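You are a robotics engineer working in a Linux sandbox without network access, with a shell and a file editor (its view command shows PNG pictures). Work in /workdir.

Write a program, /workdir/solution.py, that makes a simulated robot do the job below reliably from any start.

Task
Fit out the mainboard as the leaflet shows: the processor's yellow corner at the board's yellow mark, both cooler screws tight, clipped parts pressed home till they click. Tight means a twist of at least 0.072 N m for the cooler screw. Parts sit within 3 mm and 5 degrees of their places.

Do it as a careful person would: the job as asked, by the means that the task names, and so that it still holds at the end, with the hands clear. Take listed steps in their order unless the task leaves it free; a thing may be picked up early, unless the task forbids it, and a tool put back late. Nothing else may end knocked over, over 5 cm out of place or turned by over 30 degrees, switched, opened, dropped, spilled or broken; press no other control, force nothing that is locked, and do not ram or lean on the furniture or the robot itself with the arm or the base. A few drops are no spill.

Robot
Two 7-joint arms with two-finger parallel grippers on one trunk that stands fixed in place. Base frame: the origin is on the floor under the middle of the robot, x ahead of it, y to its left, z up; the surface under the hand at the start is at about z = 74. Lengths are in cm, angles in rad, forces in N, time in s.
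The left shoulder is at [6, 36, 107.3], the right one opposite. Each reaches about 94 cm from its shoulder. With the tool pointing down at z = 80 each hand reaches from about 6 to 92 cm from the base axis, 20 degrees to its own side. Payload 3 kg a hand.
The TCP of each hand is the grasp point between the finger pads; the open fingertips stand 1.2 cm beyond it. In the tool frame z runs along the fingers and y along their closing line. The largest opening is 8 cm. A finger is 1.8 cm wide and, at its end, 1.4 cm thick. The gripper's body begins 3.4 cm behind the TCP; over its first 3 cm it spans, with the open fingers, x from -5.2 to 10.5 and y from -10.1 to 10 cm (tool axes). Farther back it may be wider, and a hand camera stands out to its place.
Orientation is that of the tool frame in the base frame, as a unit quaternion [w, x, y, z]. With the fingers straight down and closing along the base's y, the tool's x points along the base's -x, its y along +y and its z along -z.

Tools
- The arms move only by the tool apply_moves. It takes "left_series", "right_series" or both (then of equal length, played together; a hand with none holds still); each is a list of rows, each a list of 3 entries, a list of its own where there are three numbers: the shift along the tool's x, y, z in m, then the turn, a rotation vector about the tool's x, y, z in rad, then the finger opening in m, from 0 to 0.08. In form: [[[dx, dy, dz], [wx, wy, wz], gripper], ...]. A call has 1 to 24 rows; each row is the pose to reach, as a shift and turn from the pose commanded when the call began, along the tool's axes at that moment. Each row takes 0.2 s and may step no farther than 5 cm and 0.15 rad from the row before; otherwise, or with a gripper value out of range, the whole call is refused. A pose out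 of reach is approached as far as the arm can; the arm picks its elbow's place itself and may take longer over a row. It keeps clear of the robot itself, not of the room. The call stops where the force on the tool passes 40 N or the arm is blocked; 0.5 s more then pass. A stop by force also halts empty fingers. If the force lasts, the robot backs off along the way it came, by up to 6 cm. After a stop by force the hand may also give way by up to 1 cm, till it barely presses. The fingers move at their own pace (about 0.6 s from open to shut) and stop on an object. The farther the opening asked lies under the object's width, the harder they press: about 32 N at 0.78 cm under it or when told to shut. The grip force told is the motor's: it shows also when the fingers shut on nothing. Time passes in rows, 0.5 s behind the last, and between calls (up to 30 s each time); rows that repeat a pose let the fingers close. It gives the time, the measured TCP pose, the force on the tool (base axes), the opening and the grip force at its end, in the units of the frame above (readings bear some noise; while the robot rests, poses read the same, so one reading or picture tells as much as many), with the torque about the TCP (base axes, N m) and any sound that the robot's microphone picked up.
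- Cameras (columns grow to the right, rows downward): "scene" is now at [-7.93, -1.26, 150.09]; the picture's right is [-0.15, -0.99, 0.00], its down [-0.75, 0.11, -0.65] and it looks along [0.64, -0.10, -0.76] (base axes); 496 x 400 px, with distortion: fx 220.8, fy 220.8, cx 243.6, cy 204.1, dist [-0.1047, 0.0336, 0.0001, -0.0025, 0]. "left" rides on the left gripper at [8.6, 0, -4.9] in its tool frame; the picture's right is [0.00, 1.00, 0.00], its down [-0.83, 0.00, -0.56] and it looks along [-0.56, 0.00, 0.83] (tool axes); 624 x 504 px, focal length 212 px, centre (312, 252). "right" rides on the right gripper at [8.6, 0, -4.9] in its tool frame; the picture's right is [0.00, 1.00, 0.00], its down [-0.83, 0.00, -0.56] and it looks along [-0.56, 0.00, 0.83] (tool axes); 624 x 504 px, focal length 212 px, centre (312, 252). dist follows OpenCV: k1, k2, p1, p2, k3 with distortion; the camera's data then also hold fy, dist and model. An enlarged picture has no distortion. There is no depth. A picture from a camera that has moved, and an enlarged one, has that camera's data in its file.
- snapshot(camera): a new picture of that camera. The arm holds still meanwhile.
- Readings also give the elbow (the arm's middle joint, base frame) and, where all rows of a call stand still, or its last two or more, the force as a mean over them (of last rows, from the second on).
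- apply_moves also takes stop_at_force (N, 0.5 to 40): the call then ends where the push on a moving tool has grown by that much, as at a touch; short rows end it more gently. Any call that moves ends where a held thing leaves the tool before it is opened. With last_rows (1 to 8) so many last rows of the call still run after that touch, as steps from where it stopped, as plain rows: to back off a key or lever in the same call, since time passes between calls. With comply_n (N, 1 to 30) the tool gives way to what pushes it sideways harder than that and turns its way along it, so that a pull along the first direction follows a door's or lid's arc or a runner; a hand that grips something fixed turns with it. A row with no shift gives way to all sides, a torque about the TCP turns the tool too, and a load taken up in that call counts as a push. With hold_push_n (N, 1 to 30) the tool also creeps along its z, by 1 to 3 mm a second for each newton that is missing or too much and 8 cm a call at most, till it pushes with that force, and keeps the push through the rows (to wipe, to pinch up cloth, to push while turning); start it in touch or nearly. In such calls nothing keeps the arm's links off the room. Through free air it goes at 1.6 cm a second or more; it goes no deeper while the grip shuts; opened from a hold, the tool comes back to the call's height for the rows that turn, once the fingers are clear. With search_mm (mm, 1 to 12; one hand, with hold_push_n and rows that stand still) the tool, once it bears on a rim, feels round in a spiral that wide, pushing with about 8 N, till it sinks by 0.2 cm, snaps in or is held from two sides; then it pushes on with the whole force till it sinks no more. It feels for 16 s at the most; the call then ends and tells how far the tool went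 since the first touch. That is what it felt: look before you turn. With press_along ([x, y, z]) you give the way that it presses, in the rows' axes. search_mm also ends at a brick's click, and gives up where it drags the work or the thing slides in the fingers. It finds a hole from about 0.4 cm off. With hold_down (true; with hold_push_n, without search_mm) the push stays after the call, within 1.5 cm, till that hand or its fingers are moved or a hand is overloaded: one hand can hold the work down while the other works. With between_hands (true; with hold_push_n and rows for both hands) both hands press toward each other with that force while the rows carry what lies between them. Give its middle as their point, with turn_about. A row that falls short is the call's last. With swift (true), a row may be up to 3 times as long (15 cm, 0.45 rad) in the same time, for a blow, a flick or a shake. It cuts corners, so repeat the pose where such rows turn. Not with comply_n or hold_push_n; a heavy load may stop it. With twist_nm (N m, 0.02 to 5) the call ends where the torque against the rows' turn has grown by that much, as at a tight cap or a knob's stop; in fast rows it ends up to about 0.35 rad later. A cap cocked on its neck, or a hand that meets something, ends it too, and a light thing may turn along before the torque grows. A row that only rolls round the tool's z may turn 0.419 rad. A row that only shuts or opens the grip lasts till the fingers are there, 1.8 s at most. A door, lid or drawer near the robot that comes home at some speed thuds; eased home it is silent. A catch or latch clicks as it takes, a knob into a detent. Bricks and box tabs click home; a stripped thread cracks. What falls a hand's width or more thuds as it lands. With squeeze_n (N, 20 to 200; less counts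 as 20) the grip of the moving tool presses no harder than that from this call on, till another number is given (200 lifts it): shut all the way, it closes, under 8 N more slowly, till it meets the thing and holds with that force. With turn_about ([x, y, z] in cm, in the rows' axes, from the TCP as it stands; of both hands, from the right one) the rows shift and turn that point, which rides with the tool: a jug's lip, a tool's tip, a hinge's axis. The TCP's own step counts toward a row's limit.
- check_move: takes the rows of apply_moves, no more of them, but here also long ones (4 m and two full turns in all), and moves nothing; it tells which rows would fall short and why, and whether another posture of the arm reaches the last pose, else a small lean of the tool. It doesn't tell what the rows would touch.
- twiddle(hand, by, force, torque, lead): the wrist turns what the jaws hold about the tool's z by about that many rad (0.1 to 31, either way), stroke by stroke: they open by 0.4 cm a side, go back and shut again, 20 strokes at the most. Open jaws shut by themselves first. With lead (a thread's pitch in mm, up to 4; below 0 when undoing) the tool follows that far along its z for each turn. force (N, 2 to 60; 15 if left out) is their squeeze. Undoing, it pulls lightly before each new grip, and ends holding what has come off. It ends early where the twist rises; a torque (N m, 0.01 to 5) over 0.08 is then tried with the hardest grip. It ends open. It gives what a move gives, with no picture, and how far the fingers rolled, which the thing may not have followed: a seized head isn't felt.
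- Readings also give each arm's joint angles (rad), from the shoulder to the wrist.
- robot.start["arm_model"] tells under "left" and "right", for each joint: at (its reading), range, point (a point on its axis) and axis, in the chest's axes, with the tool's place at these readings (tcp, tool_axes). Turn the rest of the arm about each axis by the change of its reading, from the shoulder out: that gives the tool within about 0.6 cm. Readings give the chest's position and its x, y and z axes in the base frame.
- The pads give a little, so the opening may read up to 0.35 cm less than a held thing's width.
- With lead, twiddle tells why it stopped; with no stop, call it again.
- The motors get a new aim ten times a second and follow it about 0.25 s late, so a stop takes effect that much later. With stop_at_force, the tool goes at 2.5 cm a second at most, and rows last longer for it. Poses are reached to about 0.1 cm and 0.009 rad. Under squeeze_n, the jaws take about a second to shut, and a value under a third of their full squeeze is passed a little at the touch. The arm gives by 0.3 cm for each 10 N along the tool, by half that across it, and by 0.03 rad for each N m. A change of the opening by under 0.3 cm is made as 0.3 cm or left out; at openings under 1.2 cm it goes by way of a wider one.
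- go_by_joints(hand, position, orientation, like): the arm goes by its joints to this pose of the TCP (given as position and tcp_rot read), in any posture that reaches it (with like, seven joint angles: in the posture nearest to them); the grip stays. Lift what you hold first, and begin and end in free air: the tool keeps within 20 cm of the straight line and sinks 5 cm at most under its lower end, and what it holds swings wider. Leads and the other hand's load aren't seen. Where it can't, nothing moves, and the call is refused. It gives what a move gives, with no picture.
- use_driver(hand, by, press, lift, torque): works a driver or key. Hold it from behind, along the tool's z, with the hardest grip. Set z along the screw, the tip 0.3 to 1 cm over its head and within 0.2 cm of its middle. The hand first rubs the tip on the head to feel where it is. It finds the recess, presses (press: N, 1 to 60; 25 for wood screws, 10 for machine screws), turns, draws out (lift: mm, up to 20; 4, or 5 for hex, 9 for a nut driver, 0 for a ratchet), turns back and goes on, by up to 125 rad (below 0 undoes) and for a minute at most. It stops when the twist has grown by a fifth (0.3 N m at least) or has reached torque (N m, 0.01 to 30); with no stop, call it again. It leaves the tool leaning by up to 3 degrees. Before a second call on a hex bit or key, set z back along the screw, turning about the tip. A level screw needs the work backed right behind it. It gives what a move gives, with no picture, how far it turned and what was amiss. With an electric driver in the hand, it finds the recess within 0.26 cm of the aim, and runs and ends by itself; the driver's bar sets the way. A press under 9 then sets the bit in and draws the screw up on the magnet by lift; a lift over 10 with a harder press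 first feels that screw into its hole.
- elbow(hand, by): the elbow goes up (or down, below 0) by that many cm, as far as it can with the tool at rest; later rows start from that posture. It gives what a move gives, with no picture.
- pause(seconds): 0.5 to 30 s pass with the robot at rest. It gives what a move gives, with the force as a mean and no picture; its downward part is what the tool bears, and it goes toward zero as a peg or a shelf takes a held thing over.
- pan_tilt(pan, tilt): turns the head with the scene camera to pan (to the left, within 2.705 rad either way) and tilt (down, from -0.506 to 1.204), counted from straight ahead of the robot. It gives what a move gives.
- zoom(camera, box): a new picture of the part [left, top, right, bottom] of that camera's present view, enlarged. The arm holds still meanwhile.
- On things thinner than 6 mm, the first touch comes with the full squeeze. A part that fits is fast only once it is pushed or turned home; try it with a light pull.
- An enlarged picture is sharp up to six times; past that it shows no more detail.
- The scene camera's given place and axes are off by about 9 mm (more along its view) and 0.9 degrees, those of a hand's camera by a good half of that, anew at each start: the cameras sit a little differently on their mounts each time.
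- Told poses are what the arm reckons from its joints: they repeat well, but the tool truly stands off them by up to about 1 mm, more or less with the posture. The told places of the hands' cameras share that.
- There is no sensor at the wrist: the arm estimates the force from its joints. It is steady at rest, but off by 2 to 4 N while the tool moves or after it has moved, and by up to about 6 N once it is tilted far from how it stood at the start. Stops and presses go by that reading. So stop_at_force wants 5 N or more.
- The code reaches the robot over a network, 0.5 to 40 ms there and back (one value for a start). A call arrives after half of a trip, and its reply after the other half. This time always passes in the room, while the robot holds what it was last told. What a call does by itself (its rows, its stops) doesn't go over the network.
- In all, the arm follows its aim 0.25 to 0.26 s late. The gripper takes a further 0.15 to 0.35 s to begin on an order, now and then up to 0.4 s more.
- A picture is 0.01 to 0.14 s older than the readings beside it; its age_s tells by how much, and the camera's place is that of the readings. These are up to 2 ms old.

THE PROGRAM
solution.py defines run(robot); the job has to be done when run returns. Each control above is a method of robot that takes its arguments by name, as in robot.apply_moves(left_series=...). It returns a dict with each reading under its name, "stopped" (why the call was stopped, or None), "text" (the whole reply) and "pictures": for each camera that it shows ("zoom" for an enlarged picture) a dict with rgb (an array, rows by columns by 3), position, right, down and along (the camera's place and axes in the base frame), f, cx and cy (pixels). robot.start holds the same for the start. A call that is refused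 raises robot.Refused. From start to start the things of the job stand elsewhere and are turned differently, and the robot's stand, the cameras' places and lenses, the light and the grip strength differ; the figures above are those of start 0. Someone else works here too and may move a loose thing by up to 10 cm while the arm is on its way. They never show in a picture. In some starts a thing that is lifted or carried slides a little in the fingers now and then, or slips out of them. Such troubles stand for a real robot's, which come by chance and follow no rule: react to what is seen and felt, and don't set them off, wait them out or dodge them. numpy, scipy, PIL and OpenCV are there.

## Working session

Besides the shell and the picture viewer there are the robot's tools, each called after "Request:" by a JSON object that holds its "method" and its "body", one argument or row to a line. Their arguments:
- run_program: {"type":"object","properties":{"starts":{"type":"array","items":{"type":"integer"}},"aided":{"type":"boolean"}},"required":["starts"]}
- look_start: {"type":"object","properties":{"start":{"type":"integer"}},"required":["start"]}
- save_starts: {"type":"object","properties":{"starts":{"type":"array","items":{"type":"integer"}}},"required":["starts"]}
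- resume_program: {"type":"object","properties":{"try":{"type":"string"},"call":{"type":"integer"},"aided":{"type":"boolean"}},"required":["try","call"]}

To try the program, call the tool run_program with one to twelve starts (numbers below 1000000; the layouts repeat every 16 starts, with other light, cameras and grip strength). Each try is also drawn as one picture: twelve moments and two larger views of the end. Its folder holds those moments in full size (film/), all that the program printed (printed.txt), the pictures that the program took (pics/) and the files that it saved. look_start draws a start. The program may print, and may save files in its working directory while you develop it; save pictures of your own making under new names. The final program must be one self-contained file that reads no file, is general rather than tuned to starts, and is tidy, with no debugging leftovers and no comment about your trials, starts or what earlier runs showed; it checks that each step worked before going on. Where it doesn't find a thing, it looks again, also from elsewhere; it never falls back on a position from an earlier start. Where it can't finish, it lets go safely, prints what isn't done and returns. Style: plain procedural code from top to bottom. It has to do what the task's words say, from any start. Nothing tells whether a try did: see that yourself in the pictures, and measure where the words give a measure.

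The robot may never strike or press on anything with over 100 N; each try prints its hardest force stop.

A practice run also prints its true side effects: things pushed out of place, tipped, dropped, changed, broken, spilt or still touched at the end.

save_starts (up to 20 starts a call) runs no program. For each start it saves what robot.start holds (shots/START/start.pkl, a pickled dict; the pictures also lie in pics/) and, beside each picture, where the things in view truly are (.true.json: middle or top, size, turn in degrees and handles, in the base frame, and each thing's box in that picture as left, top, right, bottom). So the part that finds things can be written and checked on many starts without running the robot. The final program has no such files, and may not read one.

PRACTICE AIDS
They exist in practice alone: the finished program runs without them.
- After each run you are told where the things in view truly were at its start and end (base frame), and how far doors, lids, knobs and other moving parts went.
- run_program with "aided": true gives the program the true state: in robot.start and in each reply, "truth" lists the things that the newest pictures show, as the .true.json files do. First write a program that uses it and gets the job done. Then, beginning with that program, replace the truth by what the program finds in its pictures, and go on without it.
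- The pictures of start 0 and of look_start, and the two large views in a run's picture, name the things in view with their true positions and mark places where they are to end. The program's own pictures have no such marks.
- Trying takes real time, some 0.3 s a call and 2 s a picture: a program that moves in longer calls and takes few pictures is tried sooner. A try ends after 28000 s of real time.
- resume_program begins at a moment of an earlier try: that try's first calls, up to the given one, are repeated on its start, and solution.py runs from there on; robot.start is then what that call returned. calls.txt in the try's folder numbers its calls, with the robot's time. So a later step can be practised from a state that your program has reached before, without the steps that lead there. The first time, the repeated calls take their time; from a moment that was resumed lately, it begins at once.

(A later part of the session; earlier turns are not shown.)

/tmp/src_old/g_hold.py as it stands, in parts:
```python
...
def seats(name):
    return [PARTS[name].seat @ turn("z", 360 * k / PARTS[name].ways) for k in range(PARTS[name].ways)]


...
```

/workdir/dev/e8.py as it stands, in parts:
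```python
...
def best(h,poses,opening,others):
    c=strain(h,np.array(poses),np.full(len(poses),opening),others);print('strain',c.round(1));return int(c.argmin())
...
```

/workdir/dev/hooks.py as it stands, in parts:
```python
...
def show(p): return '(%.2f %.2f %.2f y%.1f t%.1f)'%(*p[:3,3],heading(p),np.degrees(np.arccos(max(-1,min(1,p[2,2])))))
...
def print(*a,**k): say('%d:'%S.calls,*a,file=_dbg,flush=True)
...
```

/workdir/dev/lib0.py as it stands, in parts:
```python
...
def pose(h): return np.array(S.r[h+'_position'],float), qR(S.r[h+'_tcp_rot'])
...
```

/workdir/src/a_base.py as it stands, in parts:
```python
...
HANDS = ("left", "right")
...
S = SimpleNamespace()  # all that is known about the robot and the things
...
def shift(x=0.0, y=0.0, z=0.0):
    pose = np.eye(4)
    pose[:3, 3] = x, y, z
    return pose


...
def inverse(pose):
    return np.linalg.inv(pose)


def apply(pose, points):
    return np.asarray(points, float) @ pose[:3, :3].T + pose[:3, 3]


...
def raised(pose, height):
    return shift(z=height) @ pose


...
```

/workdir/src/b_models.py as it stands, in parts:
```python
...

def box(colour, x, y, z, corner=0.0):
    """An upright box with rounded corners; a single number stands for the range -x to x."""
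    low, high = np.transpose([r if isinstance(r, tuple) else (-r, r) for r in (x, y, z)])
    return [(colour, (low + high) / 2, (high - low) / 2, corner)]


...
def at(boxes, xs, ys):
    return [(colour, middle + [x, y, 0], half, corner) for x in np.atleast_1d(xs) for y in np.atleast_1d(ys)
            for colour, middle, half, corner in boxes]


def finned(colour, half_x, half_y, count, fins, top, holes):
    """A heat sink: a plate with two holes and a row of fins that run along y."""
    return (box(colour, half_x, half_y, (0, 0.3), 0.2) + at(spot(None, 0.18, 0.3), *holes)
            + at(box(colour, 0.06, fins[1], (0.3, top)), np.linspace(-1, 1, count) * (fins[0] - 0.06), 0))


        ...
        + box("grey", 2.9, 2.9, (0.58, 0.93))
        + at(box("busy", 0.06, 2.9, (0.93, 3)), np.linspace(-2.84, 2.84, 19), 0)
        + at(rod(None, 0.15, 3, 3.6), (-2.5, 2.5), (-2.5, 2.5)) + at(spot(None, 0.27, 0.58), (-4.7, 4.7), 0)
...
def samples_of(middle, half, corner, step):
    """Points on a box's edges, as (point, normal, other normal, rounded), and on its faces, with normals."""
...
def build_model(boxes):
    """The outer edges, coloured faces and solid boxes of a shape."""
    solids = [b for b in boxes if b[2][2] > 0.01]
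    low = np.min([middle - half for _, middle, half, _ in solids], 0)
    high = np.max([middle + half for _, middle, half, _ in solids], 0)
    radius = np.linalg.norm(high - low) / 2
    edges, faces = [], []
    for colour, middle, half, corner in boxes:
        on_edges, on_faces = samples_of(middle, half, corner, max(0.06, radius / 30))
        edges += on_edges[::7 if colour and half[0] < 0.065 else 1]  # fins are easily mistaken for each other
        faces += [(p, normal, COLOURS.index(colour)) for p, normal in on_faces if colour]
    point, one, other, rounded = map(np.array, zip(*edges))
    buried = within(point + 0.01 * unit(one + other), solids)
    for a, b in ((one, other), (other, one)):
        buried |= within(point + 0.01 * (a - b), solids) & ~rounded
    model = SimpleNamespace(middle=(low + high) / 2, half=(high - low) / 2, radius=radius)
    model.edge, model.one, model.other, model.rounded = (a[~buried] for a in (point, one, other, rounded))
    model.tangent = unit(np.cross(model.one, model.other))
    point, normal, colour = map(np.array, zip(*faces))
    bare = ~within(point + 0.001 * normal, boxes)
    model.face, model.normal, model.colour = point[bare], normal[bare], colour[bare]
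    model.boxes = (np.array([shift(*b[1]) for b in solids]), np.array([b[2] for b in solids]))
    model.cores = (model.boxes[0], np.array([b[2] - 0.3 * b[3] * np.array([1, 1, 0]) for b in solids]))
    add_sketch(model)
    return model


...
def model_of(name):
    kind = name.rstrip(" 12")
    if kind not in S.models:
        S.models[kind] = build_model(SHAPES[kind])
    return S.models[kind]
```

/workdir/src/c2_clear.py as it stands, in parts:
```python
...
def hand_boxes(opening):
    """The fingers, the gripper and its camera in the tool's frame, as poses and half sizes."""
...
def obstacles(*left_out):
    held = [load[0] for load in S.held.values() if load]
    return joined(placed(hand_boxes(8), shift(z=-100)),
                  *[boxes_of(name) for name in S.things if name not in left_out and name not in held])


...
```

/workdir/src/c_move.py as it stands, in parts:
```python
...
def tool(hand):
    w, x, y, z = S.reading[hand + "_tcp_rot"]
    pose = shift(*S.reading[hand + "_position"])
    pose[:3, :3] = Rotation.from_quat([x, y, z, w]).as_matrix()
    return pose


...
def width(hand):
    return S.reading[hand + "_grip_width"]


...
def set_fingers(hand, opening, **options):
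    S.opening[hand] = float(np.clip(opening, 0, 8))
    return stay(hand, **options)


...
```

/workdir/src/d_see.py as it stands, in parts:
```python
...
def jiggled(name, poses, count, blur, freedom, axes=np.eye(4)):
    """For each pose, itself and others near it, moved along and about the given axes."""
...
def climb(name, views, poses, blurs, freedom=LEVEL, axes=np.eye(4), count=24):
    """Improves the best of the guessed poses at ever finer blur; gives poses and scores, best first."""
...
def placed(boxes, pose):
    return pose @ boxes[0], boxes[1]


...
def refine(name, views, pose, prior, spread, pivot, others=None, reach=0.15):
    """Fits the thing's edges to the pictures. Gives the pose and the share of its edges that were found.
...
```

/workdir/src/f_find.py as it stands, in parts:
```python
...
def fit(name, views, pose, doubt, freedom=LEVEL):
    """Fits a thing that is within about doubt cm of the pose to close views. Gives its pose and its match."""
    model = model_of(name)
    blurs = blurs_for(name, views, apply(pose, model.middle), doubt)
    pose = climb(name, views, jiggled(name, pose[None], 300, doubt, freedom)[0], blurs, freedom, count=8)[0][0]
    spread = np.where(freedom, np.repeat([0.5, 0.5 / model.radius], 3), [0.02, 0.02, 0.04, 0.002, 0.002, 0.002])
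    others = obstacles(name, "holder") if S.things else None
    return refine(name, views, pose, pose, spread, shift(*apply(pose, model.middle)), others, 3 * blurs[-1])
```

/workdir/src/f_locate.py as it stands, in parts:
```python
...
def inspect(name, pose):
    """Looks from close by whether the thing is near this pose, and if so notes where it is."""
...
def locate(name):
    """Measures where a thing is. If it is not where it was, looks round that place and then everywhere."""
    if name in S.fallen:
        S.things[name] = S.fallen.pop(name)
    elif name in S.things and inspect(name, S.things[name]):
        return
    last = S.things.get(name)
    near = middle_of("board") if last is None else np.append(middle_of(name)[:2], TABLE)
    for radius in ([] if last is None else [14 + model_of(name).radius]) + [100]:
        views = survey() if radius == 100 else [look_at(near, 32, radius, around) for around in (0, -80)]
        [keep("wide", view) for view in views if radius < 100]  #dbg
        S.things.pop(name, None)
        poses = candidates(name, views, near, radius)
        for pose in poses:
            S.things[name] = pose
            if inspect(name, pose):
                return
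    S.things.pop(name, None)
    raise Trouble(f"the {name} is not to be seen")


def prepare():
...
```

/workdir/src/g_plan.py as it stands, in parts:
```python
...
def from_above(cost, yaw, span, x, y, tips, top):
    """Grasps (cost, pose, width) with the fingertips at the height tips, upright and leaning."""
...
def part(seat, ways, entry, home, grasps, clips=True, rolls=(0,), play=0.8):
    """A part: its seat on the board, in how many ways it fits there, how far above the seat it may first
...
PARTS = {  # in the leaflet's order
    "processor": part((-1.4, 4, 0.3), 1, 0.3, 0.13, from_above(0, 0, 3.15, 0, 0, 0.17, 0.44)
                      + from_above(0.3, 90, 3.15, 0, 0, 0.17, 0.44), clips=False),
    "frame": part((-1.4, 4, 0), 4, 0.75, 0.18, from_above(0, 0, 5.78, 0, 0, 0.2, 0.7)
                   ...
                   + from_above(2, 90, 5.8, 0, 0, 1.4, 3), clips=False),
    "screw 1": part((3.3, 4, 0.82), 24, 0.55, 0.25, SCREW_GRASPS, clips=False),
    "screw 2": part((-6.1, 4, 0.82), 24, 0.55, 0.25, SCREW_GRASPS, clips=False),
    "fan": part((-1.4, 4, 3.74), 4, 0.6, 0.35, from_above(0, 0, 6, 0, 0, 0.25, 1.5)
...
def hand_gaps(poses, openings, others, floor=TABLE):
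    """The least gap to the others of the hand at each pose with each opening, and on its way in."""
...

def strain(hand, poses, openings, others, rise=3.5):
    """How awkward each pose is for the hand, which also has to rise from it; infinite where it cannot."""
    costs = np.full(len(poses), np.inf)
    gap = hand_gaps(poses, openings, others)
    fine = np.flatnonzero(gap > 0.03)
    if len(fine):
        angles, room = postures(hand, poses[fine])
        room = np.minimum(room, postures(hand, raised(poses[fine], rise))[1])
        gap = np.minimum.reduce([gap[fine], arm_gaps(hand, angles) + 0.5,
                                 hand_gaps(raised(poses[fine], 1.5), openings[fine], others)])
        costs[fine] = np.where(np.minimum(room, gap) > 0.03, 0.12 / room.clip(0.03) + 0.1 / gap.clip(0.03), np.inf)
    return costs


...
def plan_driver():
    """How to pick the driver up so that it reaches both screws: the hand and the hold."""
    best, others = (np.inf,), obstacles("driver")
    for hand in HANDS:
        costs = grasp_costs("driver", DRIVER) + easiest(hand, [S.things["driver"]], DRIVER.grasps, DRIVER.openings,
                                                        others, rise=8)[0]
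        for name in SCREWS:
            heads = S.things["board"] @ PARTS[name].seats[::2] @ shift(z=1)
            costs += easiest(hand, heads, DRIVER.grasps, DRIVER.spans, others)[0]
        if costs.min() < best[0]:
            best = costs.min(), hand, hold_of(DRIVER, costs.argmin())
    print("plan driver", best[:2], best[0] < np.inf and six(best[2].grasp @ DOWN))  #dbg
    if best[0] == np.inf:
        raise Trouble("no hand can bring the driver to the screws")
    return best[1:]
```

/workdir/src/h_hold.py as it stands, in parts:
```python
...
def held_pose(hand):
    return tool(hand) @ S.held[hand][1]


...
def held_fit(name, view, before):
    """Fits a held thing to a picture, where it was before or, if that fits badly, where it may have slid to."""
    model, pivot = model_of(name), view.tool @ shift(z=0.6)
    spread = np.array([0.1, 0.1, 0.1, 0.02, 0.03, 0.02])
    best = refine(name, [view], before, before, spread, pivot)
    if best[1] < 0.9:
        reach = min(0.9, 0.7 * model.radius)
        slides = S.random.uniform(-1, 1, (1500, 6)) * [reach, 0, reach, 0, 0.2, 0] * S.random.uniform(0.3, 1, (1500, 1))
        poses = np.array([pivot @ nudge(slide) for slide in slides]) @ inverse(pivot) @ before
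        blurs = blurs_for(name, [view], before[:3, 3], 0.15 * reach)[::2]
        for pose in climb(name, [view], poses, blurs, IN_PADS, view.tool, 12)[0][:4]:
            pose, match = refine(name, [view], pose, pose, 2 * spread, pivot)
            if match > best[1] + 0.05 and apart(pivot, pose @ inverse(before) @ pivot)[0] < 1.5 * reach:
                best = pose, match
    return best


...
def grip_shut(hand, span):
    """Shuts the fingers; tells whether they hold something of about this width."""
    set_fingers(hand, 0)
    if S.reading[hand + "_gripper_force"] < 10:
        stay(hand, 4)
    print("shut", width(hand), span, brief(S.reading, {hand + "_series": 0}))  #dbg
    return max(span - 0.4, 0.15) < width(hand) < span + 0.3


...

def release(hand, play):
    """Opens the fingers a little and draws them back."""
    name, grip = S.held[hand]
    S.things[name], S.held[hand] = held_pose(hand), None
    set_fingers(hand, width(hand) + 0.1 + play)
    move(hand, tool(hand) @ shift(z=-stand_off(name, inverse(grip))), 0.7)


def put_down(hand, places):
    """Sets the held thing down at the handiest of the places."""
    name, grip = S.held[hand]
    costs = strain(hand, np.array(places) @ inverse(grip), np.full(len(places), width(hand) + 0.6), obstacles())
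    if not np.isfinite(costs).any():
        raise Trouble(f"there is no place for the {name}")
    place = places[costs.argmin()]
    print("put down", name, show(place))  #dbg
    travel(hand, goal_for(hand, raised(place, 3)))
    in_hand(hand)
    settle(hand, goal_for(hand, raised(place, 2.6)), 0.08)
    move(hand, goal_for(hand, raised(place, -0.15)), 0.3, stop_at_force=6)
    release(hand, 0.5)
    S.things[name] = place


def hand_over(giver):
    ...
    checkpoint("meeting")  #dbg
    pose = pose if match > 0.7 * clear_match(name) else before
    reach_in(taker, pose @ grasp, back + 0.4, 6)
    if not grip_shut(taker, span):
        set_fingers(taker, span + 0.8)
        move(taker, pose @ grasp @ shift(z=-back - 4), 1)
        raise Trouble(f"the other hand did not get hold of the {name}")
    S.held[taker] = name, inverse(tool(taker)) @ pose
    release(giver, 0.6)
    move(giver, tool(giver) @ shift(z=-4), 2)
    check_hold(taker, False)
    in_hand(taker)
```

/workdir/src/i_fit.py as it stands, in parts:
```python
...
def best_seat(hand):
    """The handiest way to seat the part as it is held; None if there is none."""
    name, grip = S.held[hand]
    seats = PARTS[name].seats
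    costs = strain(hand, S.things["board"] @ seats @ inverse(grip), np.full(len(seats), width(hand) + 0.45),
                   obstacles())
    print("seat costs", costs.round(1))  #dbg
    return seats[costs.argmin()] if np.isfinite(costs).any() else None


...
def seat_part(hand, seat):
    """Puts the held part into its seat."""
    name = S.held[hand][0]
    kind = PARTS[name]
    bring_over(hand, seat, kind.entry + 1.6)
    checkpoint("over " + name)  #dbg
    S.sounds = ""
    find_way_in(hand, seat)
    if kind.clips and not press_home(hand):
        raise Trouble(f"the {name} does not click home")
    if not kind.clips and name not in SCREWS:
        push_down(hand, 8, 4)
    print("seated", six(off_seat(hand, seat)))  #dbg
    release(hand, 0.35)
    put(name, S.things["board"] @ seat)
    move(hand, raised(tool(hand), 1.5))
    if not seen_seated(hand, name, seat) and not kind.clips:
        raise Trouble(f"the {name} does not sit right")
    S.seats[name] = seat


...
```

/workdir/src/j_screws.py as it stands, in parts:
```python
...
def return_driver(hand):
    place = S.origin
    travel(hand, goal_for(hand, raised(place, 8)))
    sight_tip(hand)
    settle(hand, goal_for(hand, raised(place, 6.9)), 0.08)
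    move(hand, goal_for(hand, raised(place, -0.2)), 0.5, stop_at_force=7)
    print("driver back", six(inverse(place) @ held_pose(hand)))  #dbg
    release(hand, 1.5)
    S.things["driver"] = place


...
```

```bash
cd /workdir && python3 - <<'E'
import re
def sub(f,a,b,n=1):
    s=open(f).read(); assert s.count(a)>=1,(f,a); open(f,'w').write(s.replace(a,b) if n==0 else s.replace(a,b,n))
# fins: keep a random share, all of the outer ones
sub('src/b_models.py','''    edges, faces = [], []
    for colour, middle, half, corner in boxes:
        on_edges, on_faces = samples_of(middle, half, corner, max(0.06, radius / 30))
        edges += on_edges[::7 if colour and half[0] < 0.065 else 1]  # fins are easily mistaken for each other
''','''    edges, faces, random = [], [], np.random.default_rng(0)
    outer_fin = max(middle[0] * (half[0] == FIN) for _, middle, half, _ in boxes)
    for colour, middle, half, corner in boxes:
        on_edges, on_faces = samples_of(middle, half, corner, max(0.06, radius / 30))
        inner_fin = abs(half[0] - FIN) < 1e-6 and abs(middle[0]) < outer_fin - 0.01  # easily taken for the next one
        edges += [edge for edge in on_edges if not inner_fin or random.random() < 0.15]
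''')
sub('src/b_models.py','max(middle[0] * (half[0] == FIN)','max(middle[0] * (abs(half[0] - FIN) < 1e-6)')
sub('src/b_models.py','''def box(colour, x, y, z''','''FIN = 0.06  # half the thickness of a cooling fin


def box(colour, x, y, z''')
sub('src/b_models.py','at(box(colour, 0.06, fins[1], (0.3, top)), np.linspace(-1, 1, count) * (fins[0] - 0.06), 0)','at(box(colour, FIN, fins[1], (0.3, top)), np.linspace(-1, 1, count) * (fins[0] - FIN), 0)')
sub('src/b_models.py','box("busy", 0.06, 2.9','box("busy", FIN, 2.9')
# fit: several starts
sub('src/f_find.py','''    pose = climb(name, views, jiggled(name, pose[None], 300, doubt, freedom)[0], blurs, freedom, count=8)[0][0]
''','''    starts = climb(name, views, jiggled(name, pose[None], 300, doubt, freedom)[0], blurs, freedom, count=8)[0][:3]
''')
sub('src/f_find.py','''    return refine(name, views, pose, pose, spread, shift(*apply(pose, model.middle)), others, 3 * blurs[-1])
''','''    fits = [refine(name, views, start, start, spread, shift(*apply(start, model.middle)), others, 3 * blurs[-1])
            for start in [pose, *starts]]
    return max(fits, key=lambda found: found[1])
''')
sub('src/g_plan.py','''from_above(0, 0, 3.15, 0, 0, 0.17, 0.44)
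                      + from_above(0.3, 90, 3.15, 0, 0, 0.17, 0.44), clips=False),''','''from_above(0, 0, 3.15, 0, 0, 0.2, 0.44)
                      + from_above(0.3, 90, 3.15, 0, 0, 0.2, 0.44), clips=False, play=0.4),''')
sub('src/g_plan.py','part((3.3, 4, 0.82), 24,','part((3.3, 4, 0.82), 48,')
sub('src/g_plan.py','part((-6.1, 4, 0.82), 24,','part((-6.1, 4, 0.82), 48,')
sub('src/g_plan.py','PARTS[name].seats[::2]','PARTS[name].seats[::4]')
sub('src/g_plan.py','''def strain(hand, poses, openings, others, rise=3.5):
    """How awkward each pose is for the hand, which also has to rise from it; infinite where it cannot."""
    costs = np.full(len(poses), np.inf)
    gap = hand_gaps(poses, openings, others)
''','''def strain(hand, poses, openings, others, rise=3.5, slack=0.0):
    """How awkward each pose is for the hand, which also has to rise from it; infinite where it cannot.

    With slack, the hand may seem to overlap the others by that much.
    """
    costs = np.full(len(poses), np.inf)
    gap = hand_gaps(poses, openings, others) + slack
''')
sub('src/g_plan.py','hand_gaps(raised(poses[fine], 1.5), openings[fine], others)])','hand_gaps(raised(poses[fine], 1.5), openings[fine], others) + slack])')
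sub('src/i_fit.py','''    costs = strain(hand, S.things["board"] @ seats @ inverse(grip), np.full(len(seats), width(hand) + 0.45),
                   obstacles())
''','''    costs = strain(hand, S.things["board"] @ seats @ inverse(grip), np.full(len(seats), width(hand) + 0.4),
                   obstacles(), slack=0.15)
''')
sub('src/h_hold.py','if match > best[1] + 0.05 and','if match > best[1] + 0.15 and')
sub('src/h_hold.py','< width(hand) < span + 0.3','< width(hand) < span + 0.16')
sub('src/h_hold.py','''def release(hand, play):
    """Opens the fingers a little and draws them back."""
    name, grip = S.held[hand]
    S.things[name], S.held[hand] = held_pose(hand), None
    set_fingers(hand, width(hand) + 0.1 + play)
''','''def release(hand, others):
    """Opens the fingers as far as the others leave room, and draws them back."""
    name, grip = S.held[hand]
    S.things[name], S.held[hand] = held_pose(hand), None
    openings = width(hand) + np.array([1.6, 1.2, 0.9, 0.65, 0.45])
    room = hand_gaps(np.tile(tool(hand), (5, 1, 1)), openings, others, -np.inf)
    set_fingers(hand, openings[np.argmax(room > min(0.25, room[-1] - 0.02))])
''')
sub('src/h_hold.py','''np.full(len(places), width(hand) + 0.6), obstacles())
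''','''np.full(len(places), width(hand) + 0.6), obstacles(),
                   slack=0.2)
''')
sub('src/h_hold.py','release(hand, 0.5)','release(hand, obstacles())')
sub('src/h_hold.py','release(giver, 0.6)','release(giver, placed(hand_boxes(width(taker)), tool(taker)))')
sub('src/i_fit.py','release(hand, 0.35)','release(hand, obstacles())')
sub('src/i_fit.py','release(hand, 0.5)','release(hand, obstacles())')
sub('src/j_screws.py','release(hand, 1.5)','release(hand, obstacles())')
sub('src/f_locate.py','''            if inspect(name, pose):
                return
    S.things.pop''','''            try:
                if inspect(name, pose):
                    return
            except Trouble:
                continue
    S.things.pop''')
E
cat >> dev/hooks.py <<'E'
_TN={'board':'bare mainboard','processor':'processor','frame':'socket frame','cooler':'processor cooler','tall sink':'tall regulator heat sink','low sink':'low regulator heat sink','chipset sink':'chipset heat sink','drive sink':'drive heat sink','screw':'cooler screw','fan':'cooler fan','memory':'memory stick','video card':'video card','network card':'network card'}
_seen={};_call0=call
def call(name,**a):
    r=_call0(name,**a)
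    T=r.get('truth')
    if T and name=='zoom':
        T=[t for t in (T['things'] if isinstance(T,dict) else T) if 'centre' in t]
        S.truth=T
        for h in HANDS:
            if S.held[h]:
                n,g=S.held[h];k=n.rstrip(' 12');p=tool(h)@g;m=apply(p,model_of(n).middle)
                c=[t for t in T if t['name']==_TN.get(k) or (k=='driver' and 'electric' in t['name'] and 'stand' not in t['name'])]
                if c:
                    t=min(c,key=lambda t:np.linalg.norm(t['centre']-m))
                    print('TRUE held',n,'off(tool)',(tool(h)[:3,:3].T@(t['centre']-m)).round(2),'in tool',apply(inverse(tool(h)),t['centre']).round(2),'yaw',t['yaw'],'tilt',t['tilt'],'belief',show(p))
        hn=[_TN.get(x[0].rstrip(' 12')) for x in S.held.values() if x]
        for t in T:
            if t['name'] in hn: continue
            old=_seen.setdefault(t['name'],[]);c=np.array([*t['centre'],t['yaw']/10,t['tilt']/10])
            if old and min(abs(c-o).max() for o in old)>0.35 and (len(old)>1 or t['name'] not in('cooler screw','memory stick')): print('TRUE moved',t['name'],t['centre'],t['yaw'],t['tilt'],'first',old[0])
            if not old or min(abs(c-o).max() for o in old)>0.35: old.append(c)
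    return r
E
sed -i 's/table_edge=getattr(S,.table_edge.,30),/table_edge=getattr(S,"table_edge",30),truth=getattr(S,"truth",None),/' dev/hooks.py
python3 dev/build.py hooks && echo ok
```

```text
ok
```

Request:
{"method": "run_program", "body": {
  "starts": [144,145,146,147,148,149],
  "aided": true
}}

```text
start 144: the program ran to its end; ended at 1269 s after 876 calls; force stops 0; side effects: mb video is still touched; picture: runs/036_start144/film.png
truly, at the start (base frame, cm): bare mainboard middle [58.6, -14.3, 76.1], turned 173.0 degrees; processor middle [49.0, 10.0, 75.7], turned -98.0 degrees; socket frame middle [48.8, 25.1, 74.4], turned 145.0 degrees; processor cooler middle [77.3, 13.7, 75.8], turned 142.0 degrees; tall regulator heat sink middle [58.9, 24.4, 75.1], turned 93.0 degrees; low regulator heat sink middle [58.6, 15.9, 74.7], turned 134.0 degrees; chipset heat sink middle [50.0, 34.4, 74.6], turned -69.0 degrees; drive heat sink middle [65.2, 15.9, 74.5], turned -102.0 degrees; cooler screw middle [58.1, 9.4, 74.4], turned 166.0 degrees; cooler screw middle [48.7, 1.4, 74.4], turned -116.0 degrees; cooler fan middle [73.0, 31.4, 74.7], turned 85.0 degrees; memory stick middle [48.7, -44.0, 76.3], turned -171.0 degrees; memory stick middle [53.0, -43.4, 76.3], turned -171.0 degrees; video card middle [64.0, -52.2, 75.6], turned -22.0 degrees; network card middle [59.1, -43.0, 77.6], turned -81.0 degrees; card holder middle [59.2, -43.4, 75.4], turned -81.0 degrees
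truly, at the end (base frame, cm): bare mainboard middle [58.5, -14.0, 76.1], turned 173.0 degrees; processor middle [59.4, -18.2, 76.1], turned 173.0 degrees; socket frame middle [59.4, -18.2, 76.0], turned -7.0 degrees; processor cooler middle [59.4, -18.2, 78.1], turned 173.0 degrees; tall regulator heat sink middle [66.5, -19.5, 76.9], turned 173.0 degrees; low regulator heat sink middle [58.8, -22.9, 76.5], turned 173.0 degrees; chipset heat sink middle [51.4, -6.3, 76.4], turned -7.0 degrees; drive heat sink middle [62.2, -13.1, 76.3], turned 173.0 degrees; cooler screw middle [54.7, -17.6, 76.6], turned -128.0 degrees; cooler screw middle [64.0, -18.8, 76.6], turned -132.0 degrees; cooler fan middle [59.4, -18.2, 80.1], turned 173.0 degrees; memory stick middle [51.6, -16.0, 77.6], turned 173.0 degrees; memory stick middle [49.2, -15.7, 77.6], turned 173.0 degrees; video card middle [54.1, 24.8, 82.7], turned -149.0 degrees; processor rest middle [49.0, 10.0, 74.7], turned -98.0 degrees; screw block middle [60.3, 4.5, 74.7], turned 0.0 degrees
264 the chipset sink is no longer where it was
358 the screw 1 cannot be passed to the other hand
510 the screw 2 does not sit right
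788 the left hand has no clear way
835 the left hand has no clear way
876 the left hand has no clear way
enough

start 145: the program ran to its end; ended at 566 s after 413 calls; force stops 0; side effects: none; picture: runs/036_start145/film.png
truly, at the start (base frame, cm): bare mainboard middle [58.8, -0.1, 76.1], turned 86.0 degrees; processor middle [47.0, 18.7, 75.7], turned -103.0 degrees; socket frame middle [51.2, 41.6, 74.4], turned -92.0 degrees; processor cooler middle [69.2, 34.4, 75.8], turned -98.0 degrees; tall regulator heat sink middle [54.9, 51.5, 75.1], turned -6.0 degrees; low regulator heat sink middle [53.5, 28.8, 74.7], turned -72.0 degrees; chipset heat sink middle [66.8, 45.5, 74.6], turned -90.0 degrees; drive heat sink middle [45.3, 29.3, 74.5], turned -134.0 degrees; cooler screw middle [68.3, 25.1, 74.4], turned -43.0 degrees; cooler screw middle [68.9, 20.8, 74.4], turned -27.0 degrees; cooler fan middle [78.4, 21.5, 74.7], turned -105.0 degrees; memory stick middle [46.8, -24.0, 76.3], turned -180.0 degrees; memory stick middle [51.2, -24.0, 76.3], turned -180.0 degrees; video card middle [71.6, -22.3, 75.5], turned -142.0 degrees; network card middle [57.2, -24.5, 77.6], turned -90.0 degrees; cross screwdriver middle [77.9, -36.8, 84.1], turned -88.0 degrees
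truly, at the end (base frame, cm): bare mainboard middle [58.8, -0.1, 76.1], turned 86.0 degrees; processor middle [54.8, -1.2, 76.1], turned 87.0 degrees; socket frame middle [54.8, -1.3, 76.0], turned -4.0 degrees; processor cooler middle [69.2, 34.4, 75.8], turned -98.0 degrees; tall regulator heat sink middle [54.4, 6.9, 77.4], turned -67.0 degrees; low regulator heat sink middle [50.0, -0.9, 76.5], turned -94.0 degrees; chipset heat sink middle [66.8, 45.5, 74.6], turned -90.0 degrees; drive heat sink middle [45.3, 29.3, 74.5], turned -134.0 degrees; cooler fan middle [78.4, 21.5, 74.7], turned -105.0 degrees; memory stick middle [46.8, -24.0, 76.3], turned -180.0 degrees; memory stick middle [51.2, -24.0, 76.3], turned -180.0 degrees; video card middle [71.6, -22.3, 75.5], turned -142.0 degrees; network card middle [57.2, -24.5, 77.6], turned -90.0 degrees; electric cross screwdriver middle [78.0, -45.2, 89.9], turned -88.0 degrees; cross screwdriver middle [77.9, -36.8, 84.1], turned -88.0 degrees; tool block middle [78.0, -41.0, 77.5], turned -88.0 degrees
240 the tall sink has slipped out of the fingers
281 the tall sink is not to be seen
314 the tall sink is not to be seen
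347 the tall sink is not to be seen
380 the tall sink is not to be seen
413 the tall sink is not to be seen
enough

start 146: the program ran to its end; ended at 520 s after 375 calls; force stops 0; side effects: none; picture: runs/036_start146/film.png
truly, at the start (base frame, cm): bare mainboard middle [51.8, -10.0, 76.1], turned -90.0 degrees; processor middle [38.4, 10.9, 75.7], turned -90.0 degrees; socket frame middle [35.2, -2.4, 74.4], turned -53.0 degrees; processor cooler middle [59.8, 18.2, 75.8], turned -87.0 degrees; tall regulator heat sink middle [46.3, 17.4, 75.1], turned -160.0 degrees; low regulator heat sink middle [67.0, 0.3, 74.7], turned -76.0 degrees; chipset heat sink middle [70.9, 25.7, 74.6], turned -65.0 degrees; drive heat sink middle [46.3, 35.8, 74.5], turned 36.0 degrees; cooler screw middle [38.3, 3.9, 74.4], turned -114.0 degrees; cooler screw middle [53.2, 15.2, 74.4], turned -102.0 degrees; cooler fan middle [37.1, 23.3, 74.7], turned 34.0 degrees; memory stick middle [36.2, -40.0, 76.3], turned -164.0 degrees; memory stick middle [40.4, -38.7, 76.3], turned -164.0 degrees; video card middle [62.0, -27.7, 75.4], turned -14.0 degrees; network card middle [46.3, -37.5, 77.6], turned -73.0 degrees; cross screwdriver middle [68.4, -46.0, 84.1], turned -52.0 degrees
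truly, at the end (base frame, cm): bare mainboard middle [51.8, -10.0, 76.1], turned -90.0 degrees; processor middle [55.8, -8.6, 76.1], turned -90.0 degrees; socket frame middle [55.8, -8.6, 76.0], turned 0.0 degrees; processor cooler middle [59.8, 18.2, 75.8], turned -87.0 degrees; tall regulator heat sink middle [56.2, -1.4, 76.9], turned 90.0 degrees; low regulator heat sink middle [60.6, -8.6, 76.5], turned 90.0 degrees; chipset heat sink middle [70.9, 25.7, 74.6], turned -65.0 degrees; drive heat sink middle [50.4, -6.4, 76.4], turned -91.0 degrees; cooler screw middle [38.3, 3.9, 74.4], turned -114.0 degrees; cooler screw middle [53.2, 15.2, 74.4], turned -102.0 degrees; cooler fan middle [37.1, 23.3, 74.7], turned 34.0 degrees; memory stick middle [36.2, -40.0, 76.3], turned -164.0 degrees; memory stick middle [40.4, -38.7, 76.3], turned -164.0 degrees; video card middle [62.0, -27.7, 75.4], turned -14.0 degrees; network card middle [46.3, -37.5, 77.6], turned -73.0 degrees; cross screwdriver middle [68.4, -46.0, 84.1], turned -52.0 degrees
256 the drive sink has slipped out of the fingers
284 the drive sink is not to be seen
306 the drive sink is not to be seen
329 the drive sink is not to be seen
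352 the drive sink is not to be seen
375 the drive sink is not to be seen
enough

start 147: the program ran to its end; ended at 1114 s after 793 calls; force stops 19, the hardest at 80 N; side effects: mb drivers was pushed out of place; mb drivers is still touched; picture: runs/036_start147/film.png
truly, at the start (base frame, cm): bare mainboard middle [51.9, -14.4, 76.1], turned 1.0 degrees; processor middle [42.2, 8.2, 75.7], turned -100.0 degrees; socket frame middle [52.7, 17.6, 74.4], turned -77.0 degrees; processor cooler middle [72.5, 8.1, 75.8], turned -72.0 degrees; tall regulator heat sink middle [47.9, 36.4, 75.1], turned 63.0 degrees; low regulator heat sink middle [66.7, 22.9, 74.7], turned -32.0 degrees; chipset heat sink middle [39.9, 21.2, 74.6], turned 83.0 degrees; drive heat sink middle [72.7, -15.4, 74.5], turned -84.0 degrees; cooler screw middle [61.1, 11.5, 74.4], turned 6.0 degrees; cooler screw middle [44.4, 1.4, 74.4], turned -96.0 degrees; cooler fan middle [89.4, 14.9, 74.7], turned -86.0 degrees; memory stick middle [42.2, -45.2, 76.3], turned -166.0 degrees; memory stick middle [46.5, -44.2, 76.3], turned -166.0 degrees; video card middle [66.9, -34.7, 75.4], turned -37.0 degrees; network card middle [52.4, -43.2, 77.6], turned -76.0 degrees; card holder middle [52.6, -43.6, 75.4], turned -76.0 degrees
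truly, at the end (base frame, cm): bare mainboard middle [51.9, -14.4, 76.1], turned 1.0 degrees; processor middle [50.5, -10.5, 76.1], turned 1.0 degrees; socket frame middle [50.5, -10.4, 76.0], turned 1.0 degrees; processor cooler middle [50.4, -10.4, 78.1], turned 1.0 degrees; tall regulator heat sink middle [43.2, -10.1, 76.9], turned 1.0 degrees; low regulator heat sink middle [50.4, -5.6, 76.5], turned -179.0 degrees; chipset heat sink middle [59.9, -21.1, 76.4], turned 0.0 degrees; drive heat sink middle [48.3, -15.9, 76.3], turned -179.0 degrees; cooler screw middle [55.1, -10.4, 76.6], turned 41.0 degrees; cooler screw middle [45.7, -10.5, 76.6], turned 62.0 degrees; cooler fan middle [50.4, -10.4, 80.1], turned 91.0 degrees; memory stick middle [58.4, -11.6, 77.6], turned 1.0 degrees; memory stick middle [60.8, -11.5, 77.6], turned 1.0 degrees; video card middle [66.5, -28.7, 75.3], turned 4.0 degrees; network card middle [46.5, -23.9, 78.8], turned 1.0 degrees; cross screwdriver middle [69.9, -38.0, 84.1], turned -58.0 degrees
truly, parts that move: electric cross screwdriver shaft turns from 0 (shut) to 360 (open) degrees: -4670.4 at the start, -4670.4 to -4670.4 on the way, -4670.4 at the end
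447 the screw 2 does not sit right
749 the right hand does not get there
760 the right hand does not get there
771 the right hand does not get there
782 the right hand does not get there
793 the right hand does not get there
enough

start 148: the program ran to its end; ended at 923 s after 621 calls; force stops 0; side effects: mb screw1 is still touched; picture: runs/036_start148/film.png
truly, at the start (base frame, cm): bare mainboard middle [47.3, -16.4, 76.1], turned -89.0 degrees; processor middle [44.7, 3.3, 75.7], turned -87.0 degrees; socket frame middle [42.3, 14.6, 74.4], turned -63.0 degrees; processor cooler middle [71.6, 11.5, 75.8], turned 102.0 degrees; tall regulator heat sink middle [62.0, 22.9, 75.1], turned -126.0 degrees; low regulator heat sink middle [64.5, -11.7, 74.7], turned -1.0 degrees; chipset heat sink middle [53.1, 14.6, 74.6], turned -95.0 degrees; drive heat sink middle [53.2, 25.6, 74.5], turned 32.0 degrees; cooler screw middle [64.5, 1.4, 74.4], turned 151.0 degrees; cooler screw middle [61.3, -2.7, 74.4], turned 108.0 degrees; cooler fan middle [76.1, 22.7, 74.7], turned 14.0 degrees; memory stick middle [41.1, -46.6, 76.3], turned -160.0 degrees; memory stick middle [45.2, -45.1, 76.3], turned -160.0 degrees; video card middle [67.6, -22.4, 75.1], turned 88.0 degrees; network card middle [51.0, -43.5, 77.6], turned -70.0 degrees; card holder middle [51.2, -43.9, 75.4], turned -70.0 degrees
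truly, at the end (base frame, cm): bare mainboard middle [47.2, -16.3, 76.1], turned -89.0 degrees; socket frame middle [51.1, -14.7, 76.0], turned -89.0 degrees; processor cooler middle [51.1, -14.8, 78.1], turned 91.0 degrees; tall regulator heat sink middle [51.4, -7.6, 76.9], turned -89.0 degrees; low regulator heat sink middle [55.9, -14.7, 76.5], turned 91.0 degrees; chipset heat sink middle [40.5, -24.4, 76.4], turned -89.0 degrees; drive heat sink middle [45.7, -12.7, 76.3], turned -89.0 degrees; cooler screw middle [51.2, -19.5, 77.1], turned -80.0 degrees; cooler screw middle [62.0, -0.4, 82.3], turned -13.0 degrees; cooler fan middle [76.1, 22.7, 74.7], turned 14.0 degrees; memory stick middle [41.1, -46.6, 76.3], turned -160.0 degrees; memory stick middle [45.2, -45.1, 76.3], turned -160.0 degrees; video card middle [67.6, -22.4, 75.1], turned 88.0 degrees; network card middle [51.0, -43.5, 77.6], turned -70.0 degrees; screw block middle [55.3, 4.5, 74.7], turned 0.0 degrees; processor rest middle [44.7, 3.3, 74.7], turned -87.0 degrees
394 the screw 1 does not sit right
409 the screw 1 is no longer where it was
490 the left hand has no clear way
530 the left hand has no clear way
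581 the left hand has no clear way
621 the left hand has no clear way
enough

start 149: the program ran to its end; ended at 1042 s after 750 calls; force stops 0; side effects: mb video is still touched; picture: runs/036_start149/film.png
truly, at the start (base frame, cm): bare mainboard middle [55.7, -10.1, 76.1], turned 4.0 degrees; processor middle [44.9, 7.0, 75.7], turned -81.0 degrees; socket frame middle [45.0, 21.2, 74.4], turned -138.0 degrees; processor cooler middle [73.7, 11.1, 75.8], turned -107.0 degrees; tall regulator heat sink middle [54.3, 20.3, 75.1], turned -86.0 degrees; low regulator heat sink middle [76.9, -4.8, 74.7], turned 18.0 degrees; chipset heat sink middle [56.4, 39.6, 74.6], turned -96.0 degrees; drive heat sink middle [72.6, 33.7, 74.5], turned 76.0 degrees; cooler screw middle [53.9, 6.5, 75.5], turned -71.0 degrees; cooler screw middle [56.3, 16.2, 74.4], turned 82.0 degrees; cooler fan middle [56.7, 30.2, 74.7], turned -37.0 degrees; memory stick middle [47.8, -34.6, 76.3], turned 165.0 degrees; memory stick middle [52.1, -35.7, 76.3], turned 165.0 degrees; video card middle [61.1, -42.9, 77.0], turned 76.0 degrees; network card middle [57.7, -37.7, 77.6], turned -105.0 degrees; cross screwdriver middle [80.4, -42.6, 84.1], turned -85.0 degrees
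truly, at the end (base frame, cm): bare mainboard middle [55.6, -10.2, 76.1], turned 4.0 degrees; processor middle [54.0, -6.3, 76.1], turned 4.0 degrees; socket frame middle [54.0, -6.3, 76.0], turned -86.0 degrees; processor cooler middle [53.9, -6.3, 78.1], turned -176.0 degrees; tall regulator heat sink middle [46.7, -6.4, 76.9], turned -176.0 degrees; low regulator heat sink middle [53.6, -1.5, 76.5], turned 4.0 degrees; chipset heat sink middle [64.1, -16.4, 76.4], turned 4.0 degrees; drive heat sink middle [52.1, -11.9, 76.3], turned -176.0 degrees; cooler screw middle [49.3, -6.7, 76.6], turned 44.0 degrees; cooler screw middle [58.6, -6.0, 76.6], turned 45.0 degrees; cooler fan middle [53.9, -6.3, 80.1], turned 4.0 degrees; memory stick middle [62.0, -6.9, 77.6], turned 4.0 degrees; memory stick middle [64.4, -6.8, 77.6], turned 4.0 degrees; video card middle [53.8, -15.4, 79.7], turned 5.0 degrees; network card middle [50.9, -20.0, 78.8], turned 4.0 degrees; screw block middle [55.6, 7.1, 74.7], turned 19.0 degrees
99 the processor has slipped out of the fingers
550 the fan has slipped out of the fingers
639 the memory 2 is no longer where it was
749 , in follow
    reply = call("apply_moves", **{hand + "_series": rows(hand, poses[first:first + 24])}, **options)
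  File "solution.py", line 2017, in call
    r=_call0(name,**a)
  File "solution.py", line 456, in call
    reply = getattr(S.robot, name)(**arguments)
    return self._answer()
           ~~~~~~~~~~~~^^
Refused: 35 is not a number from 1 to 30
```

```bash
cd /workdir
for s in 144 145 146 147 148 149; do echo == $s; grep -E "TRUE|Trying" runs/036_start$s/debug.txt | grep -v "TRUE moved" | sed 's/belief//; s/TRUE held//' | awk '{print}' | cut -c1-140 | awk -F'off\\(tool\\)' 'NF<2{print;next}{split($2,a,/[][]/);n=split(a[2],v," ");m=0;for(i=1;i<=n;i++){x=v[i]<0?-v[i]:v[i];if(x>m)m=x};if(m>0.17)print}' | head -30; done
```

```text
== 144
264: Trying again: the chipset sink is no longer where it was
358: Trying again: the screw 1 cannot be passed to the other hand
510: Trying again: the screw 2 does not sit right
584:  driver off(tool) [-1.36 -0.03 -4.3 ] in tool [ 0.93 -0.01  4.15] yaw 75.0 tilt 1  (54.74 -17.68 81.76 y75.2 t0.2)
585:  driver off(tool) [-1.36 -0.03 -4.3 ] in tool [ 0.93 -0.01  4.15] yaw 75.0 tilt 1  (54.74 -17.68 81.76 y75.2 t0.2)
597:  driver off(tool) [-1.29  0.02 -4.28] in tool [0.99 0.04 4.17] yaw 38.0 tilt 1  (64.06 -18.76 81.79 y37.8 t0.1)
598:  driver off(tool) [-1.29  0.02 -4.28] in tool [0.99 0.04 4.17] yaw 38.0 tilt 1  (64.06 -18.76 81.79 y37.8 t0.1)
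617:  driver off(tool) [-1.24 -0.   -4.14] in tool [1.03 0.01 4.3 ] yaw -82.0 tilt 0  (83.42 -56.43 82.64 y-82.2 t0.2)
788: Trying again: the left hand has no clear way
829:  video card off(tool) [-0.04  0.18 -0.03] in tool [5.64 0.22 1.1 ] yaw -179.0 tilt 90  (51.59 20.60 79.42 y-179.7 t89.5)
835: Trying again: the left hand has no clear way
876: Trying again: the left hand has no clear way
== 145
240: Trying again: the tall sink has slipped out of the fingers
281: Trying again: the tall sink is not to be seen
314: Trying again: the tall sink is not to be seen
347: Trying again: the tall sink is not to be seen
380: Trying again: the tall sink is not to be seen
413: Trying again: the tall sink is not to be seen
== 146
214:  tall sink off(tool) [ 0.04 -0.02  0.21] in tool [-0.02 -0.03  1.33] yaw 90.0 tilt 1  (56.18 -1.46 78.11 y-89.8 t0.2)
215:  tall sink off(tool) [ 0.04 -0.02  0.21] in tool [-0.02 -0.03  1.33] yaw 90.0 tilt 1  (56.18 -1.46 78.11 y-89.8 t0.2)
256: Trying again: the drive sink has slipped out of the fingers
284: Trying again: the drive sink is not to be seen
306: Trying again: the drive sink is not to be seen
329: Trying again: the drive sink is not to be seen
352: Trying again: the drive sink is not to be seen
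375: Trying again: the drive sink is not to be seen
== 147
447: Trying again: the screw 2 does not sit right
475:  screw 2 off(tool) [-0.19  0.05  0.11] in tool [0.49 0.06 1.44] yaw 178.0 tilt 0  (45.68 -10.76 78.54 y1.1 t0.2)
476:  screw 2 off(tool) [-0.19  0.05  0.11] in tool [0.49 0.06 1.44] yaw 178.0 tilt 0  (45.68 -10.76 78.54 y1.1 t0.2)
489:  screw 2 off(tool) [-0.2   0.02  0.14] in tool [0.55 0.04 1.41] yaw 177.0 tilt 1  (45.57 -10.52 77.86 y0.5 t0.4)
490:  screw 2 off(tool) [-0.2   0.02  0.14] in tool [0.55 0.04 1.41] yaw 177.0 tilt 1  (45.57 -10.52 77.86 y0.5 t0.4)
527:  driver off(tool) [-0.48  0.05 -4.41] in tool [0.   0.07 4.15] yaw 99.0 tilt 0  (55.01 -10.38 81.74 y97.9 t0.3)
528:  driver off(tool) [-0.48  0.05 -4.41] in tool [0.   0.07 4.15] yaw 99.0 tilt 0  (55.01 -10.38 81.74 y97.9 t0.3)
542:  driver off(tool) [-0.49  0.05 -4.45] in tool [-0.04  0.07  4.08] yaw -134.0 tilt 0  (45.71 -10.40 81.80 y-134.4 t0.2)
543:  driver off(tool) [-0.49  0.05 -4.45] in tool [-0.04  0.07  4.08] yaw -134.0 tilt 0  (45.71 -10.40 81.80 y-134.4 t0.2)
544:  driver off(tool) [-0.49  0.05 -4.45] in tool [-0.04  0.07  4.08] yaw -134.0 tilt 0  (45.71 -10.40 81.80 y-134.4 t0.2)
557:  driver off(tool) [-0.49 -0.03 -4.39] in tool [-0.07 -0.02  4.11] yaw -87.0 tilt 1  (74.66 -58.04 82.66 y-86.4 t0.4)
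749: Trying again: the right hand does not get there
760: Trying again: the right hand does not get there
771: Trying again: the right hand does not get there
782: Trying again: the right hand does not get there
793: Trying again: the right hand does not get there
== 148
394: Trying again: the screw 1 does not sit right
409: Trying again: the screw 1 is no longer where it was
490: Trying again: the left hand has no clear way
530: Trying again: the left hand has no clear way
581: Trying again: the left hand has no clear way
621: Trying again: the left hand has no clear way
== 149
99: Trying again: the processor has slipped out of the fingers
488:  driver off(tool) [-0.52 -0.02 -4.45] in tool [-0.04 -0.01  4.16] yaw -101.0 tilt 1  (58.72 -6.02 81.80 y-100.3 t0.3)
489:  driver off(tool) [-0.52 -0.02 -4.45] in tool [-0.04 -0.01  4.16] yaw -101.0 tilt 1  (58.72 -6.02 81.80 y-100.3 t0.3)
507:  driver off(tool) [-0.37 -0.07 -4.39] in tool [ 0.01 -0.01  4.18] yaw -124.0 tilt 1  (49.32 -6.50 81.86 y-123.6 t0.1)
508:  driver off(tool) [-0.37 -0.07 -4.39] in tool [ 0.01 -0.01  4.18] yaw -124.0 tilt 1  (49.32 -6.50 81.86 y-123.6 t0.1)
521:  driver off(tool) [-0.32 -0.08 -4.38] in tool [ 0.07 -0.03  4.16] yaw -85.0 tilt 0  (80.92 -50.92 82.77 y-84.6 t0.0)
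550: Trying again: the fan has slipped out of the fingers
639: Trying again: the memory 2 is no longer where it was
734:  video card off(tool) [ 0.25  0.3  -1.31] in tool [-2.72  0.06  1.03] yaw 76.0 tilt 28  (58.80 -43.82 76.59 y75.6 t28.2)
738:  video card off(tool) [ 0.82  0.24 -1.56] in tool [-2.69 -0.04  0.96] yaw 6.0 tilt 6  (52.78 -14.81 77.96 y4.4 t0.2)
739:  video card off(tool) [ 0.82  0.24 -1.56] in tool [-2.69 -0.04  0.96] yaw 6.0 tilt 6  (52.78 -14.81 77.96 y4.4 t0.2)
```

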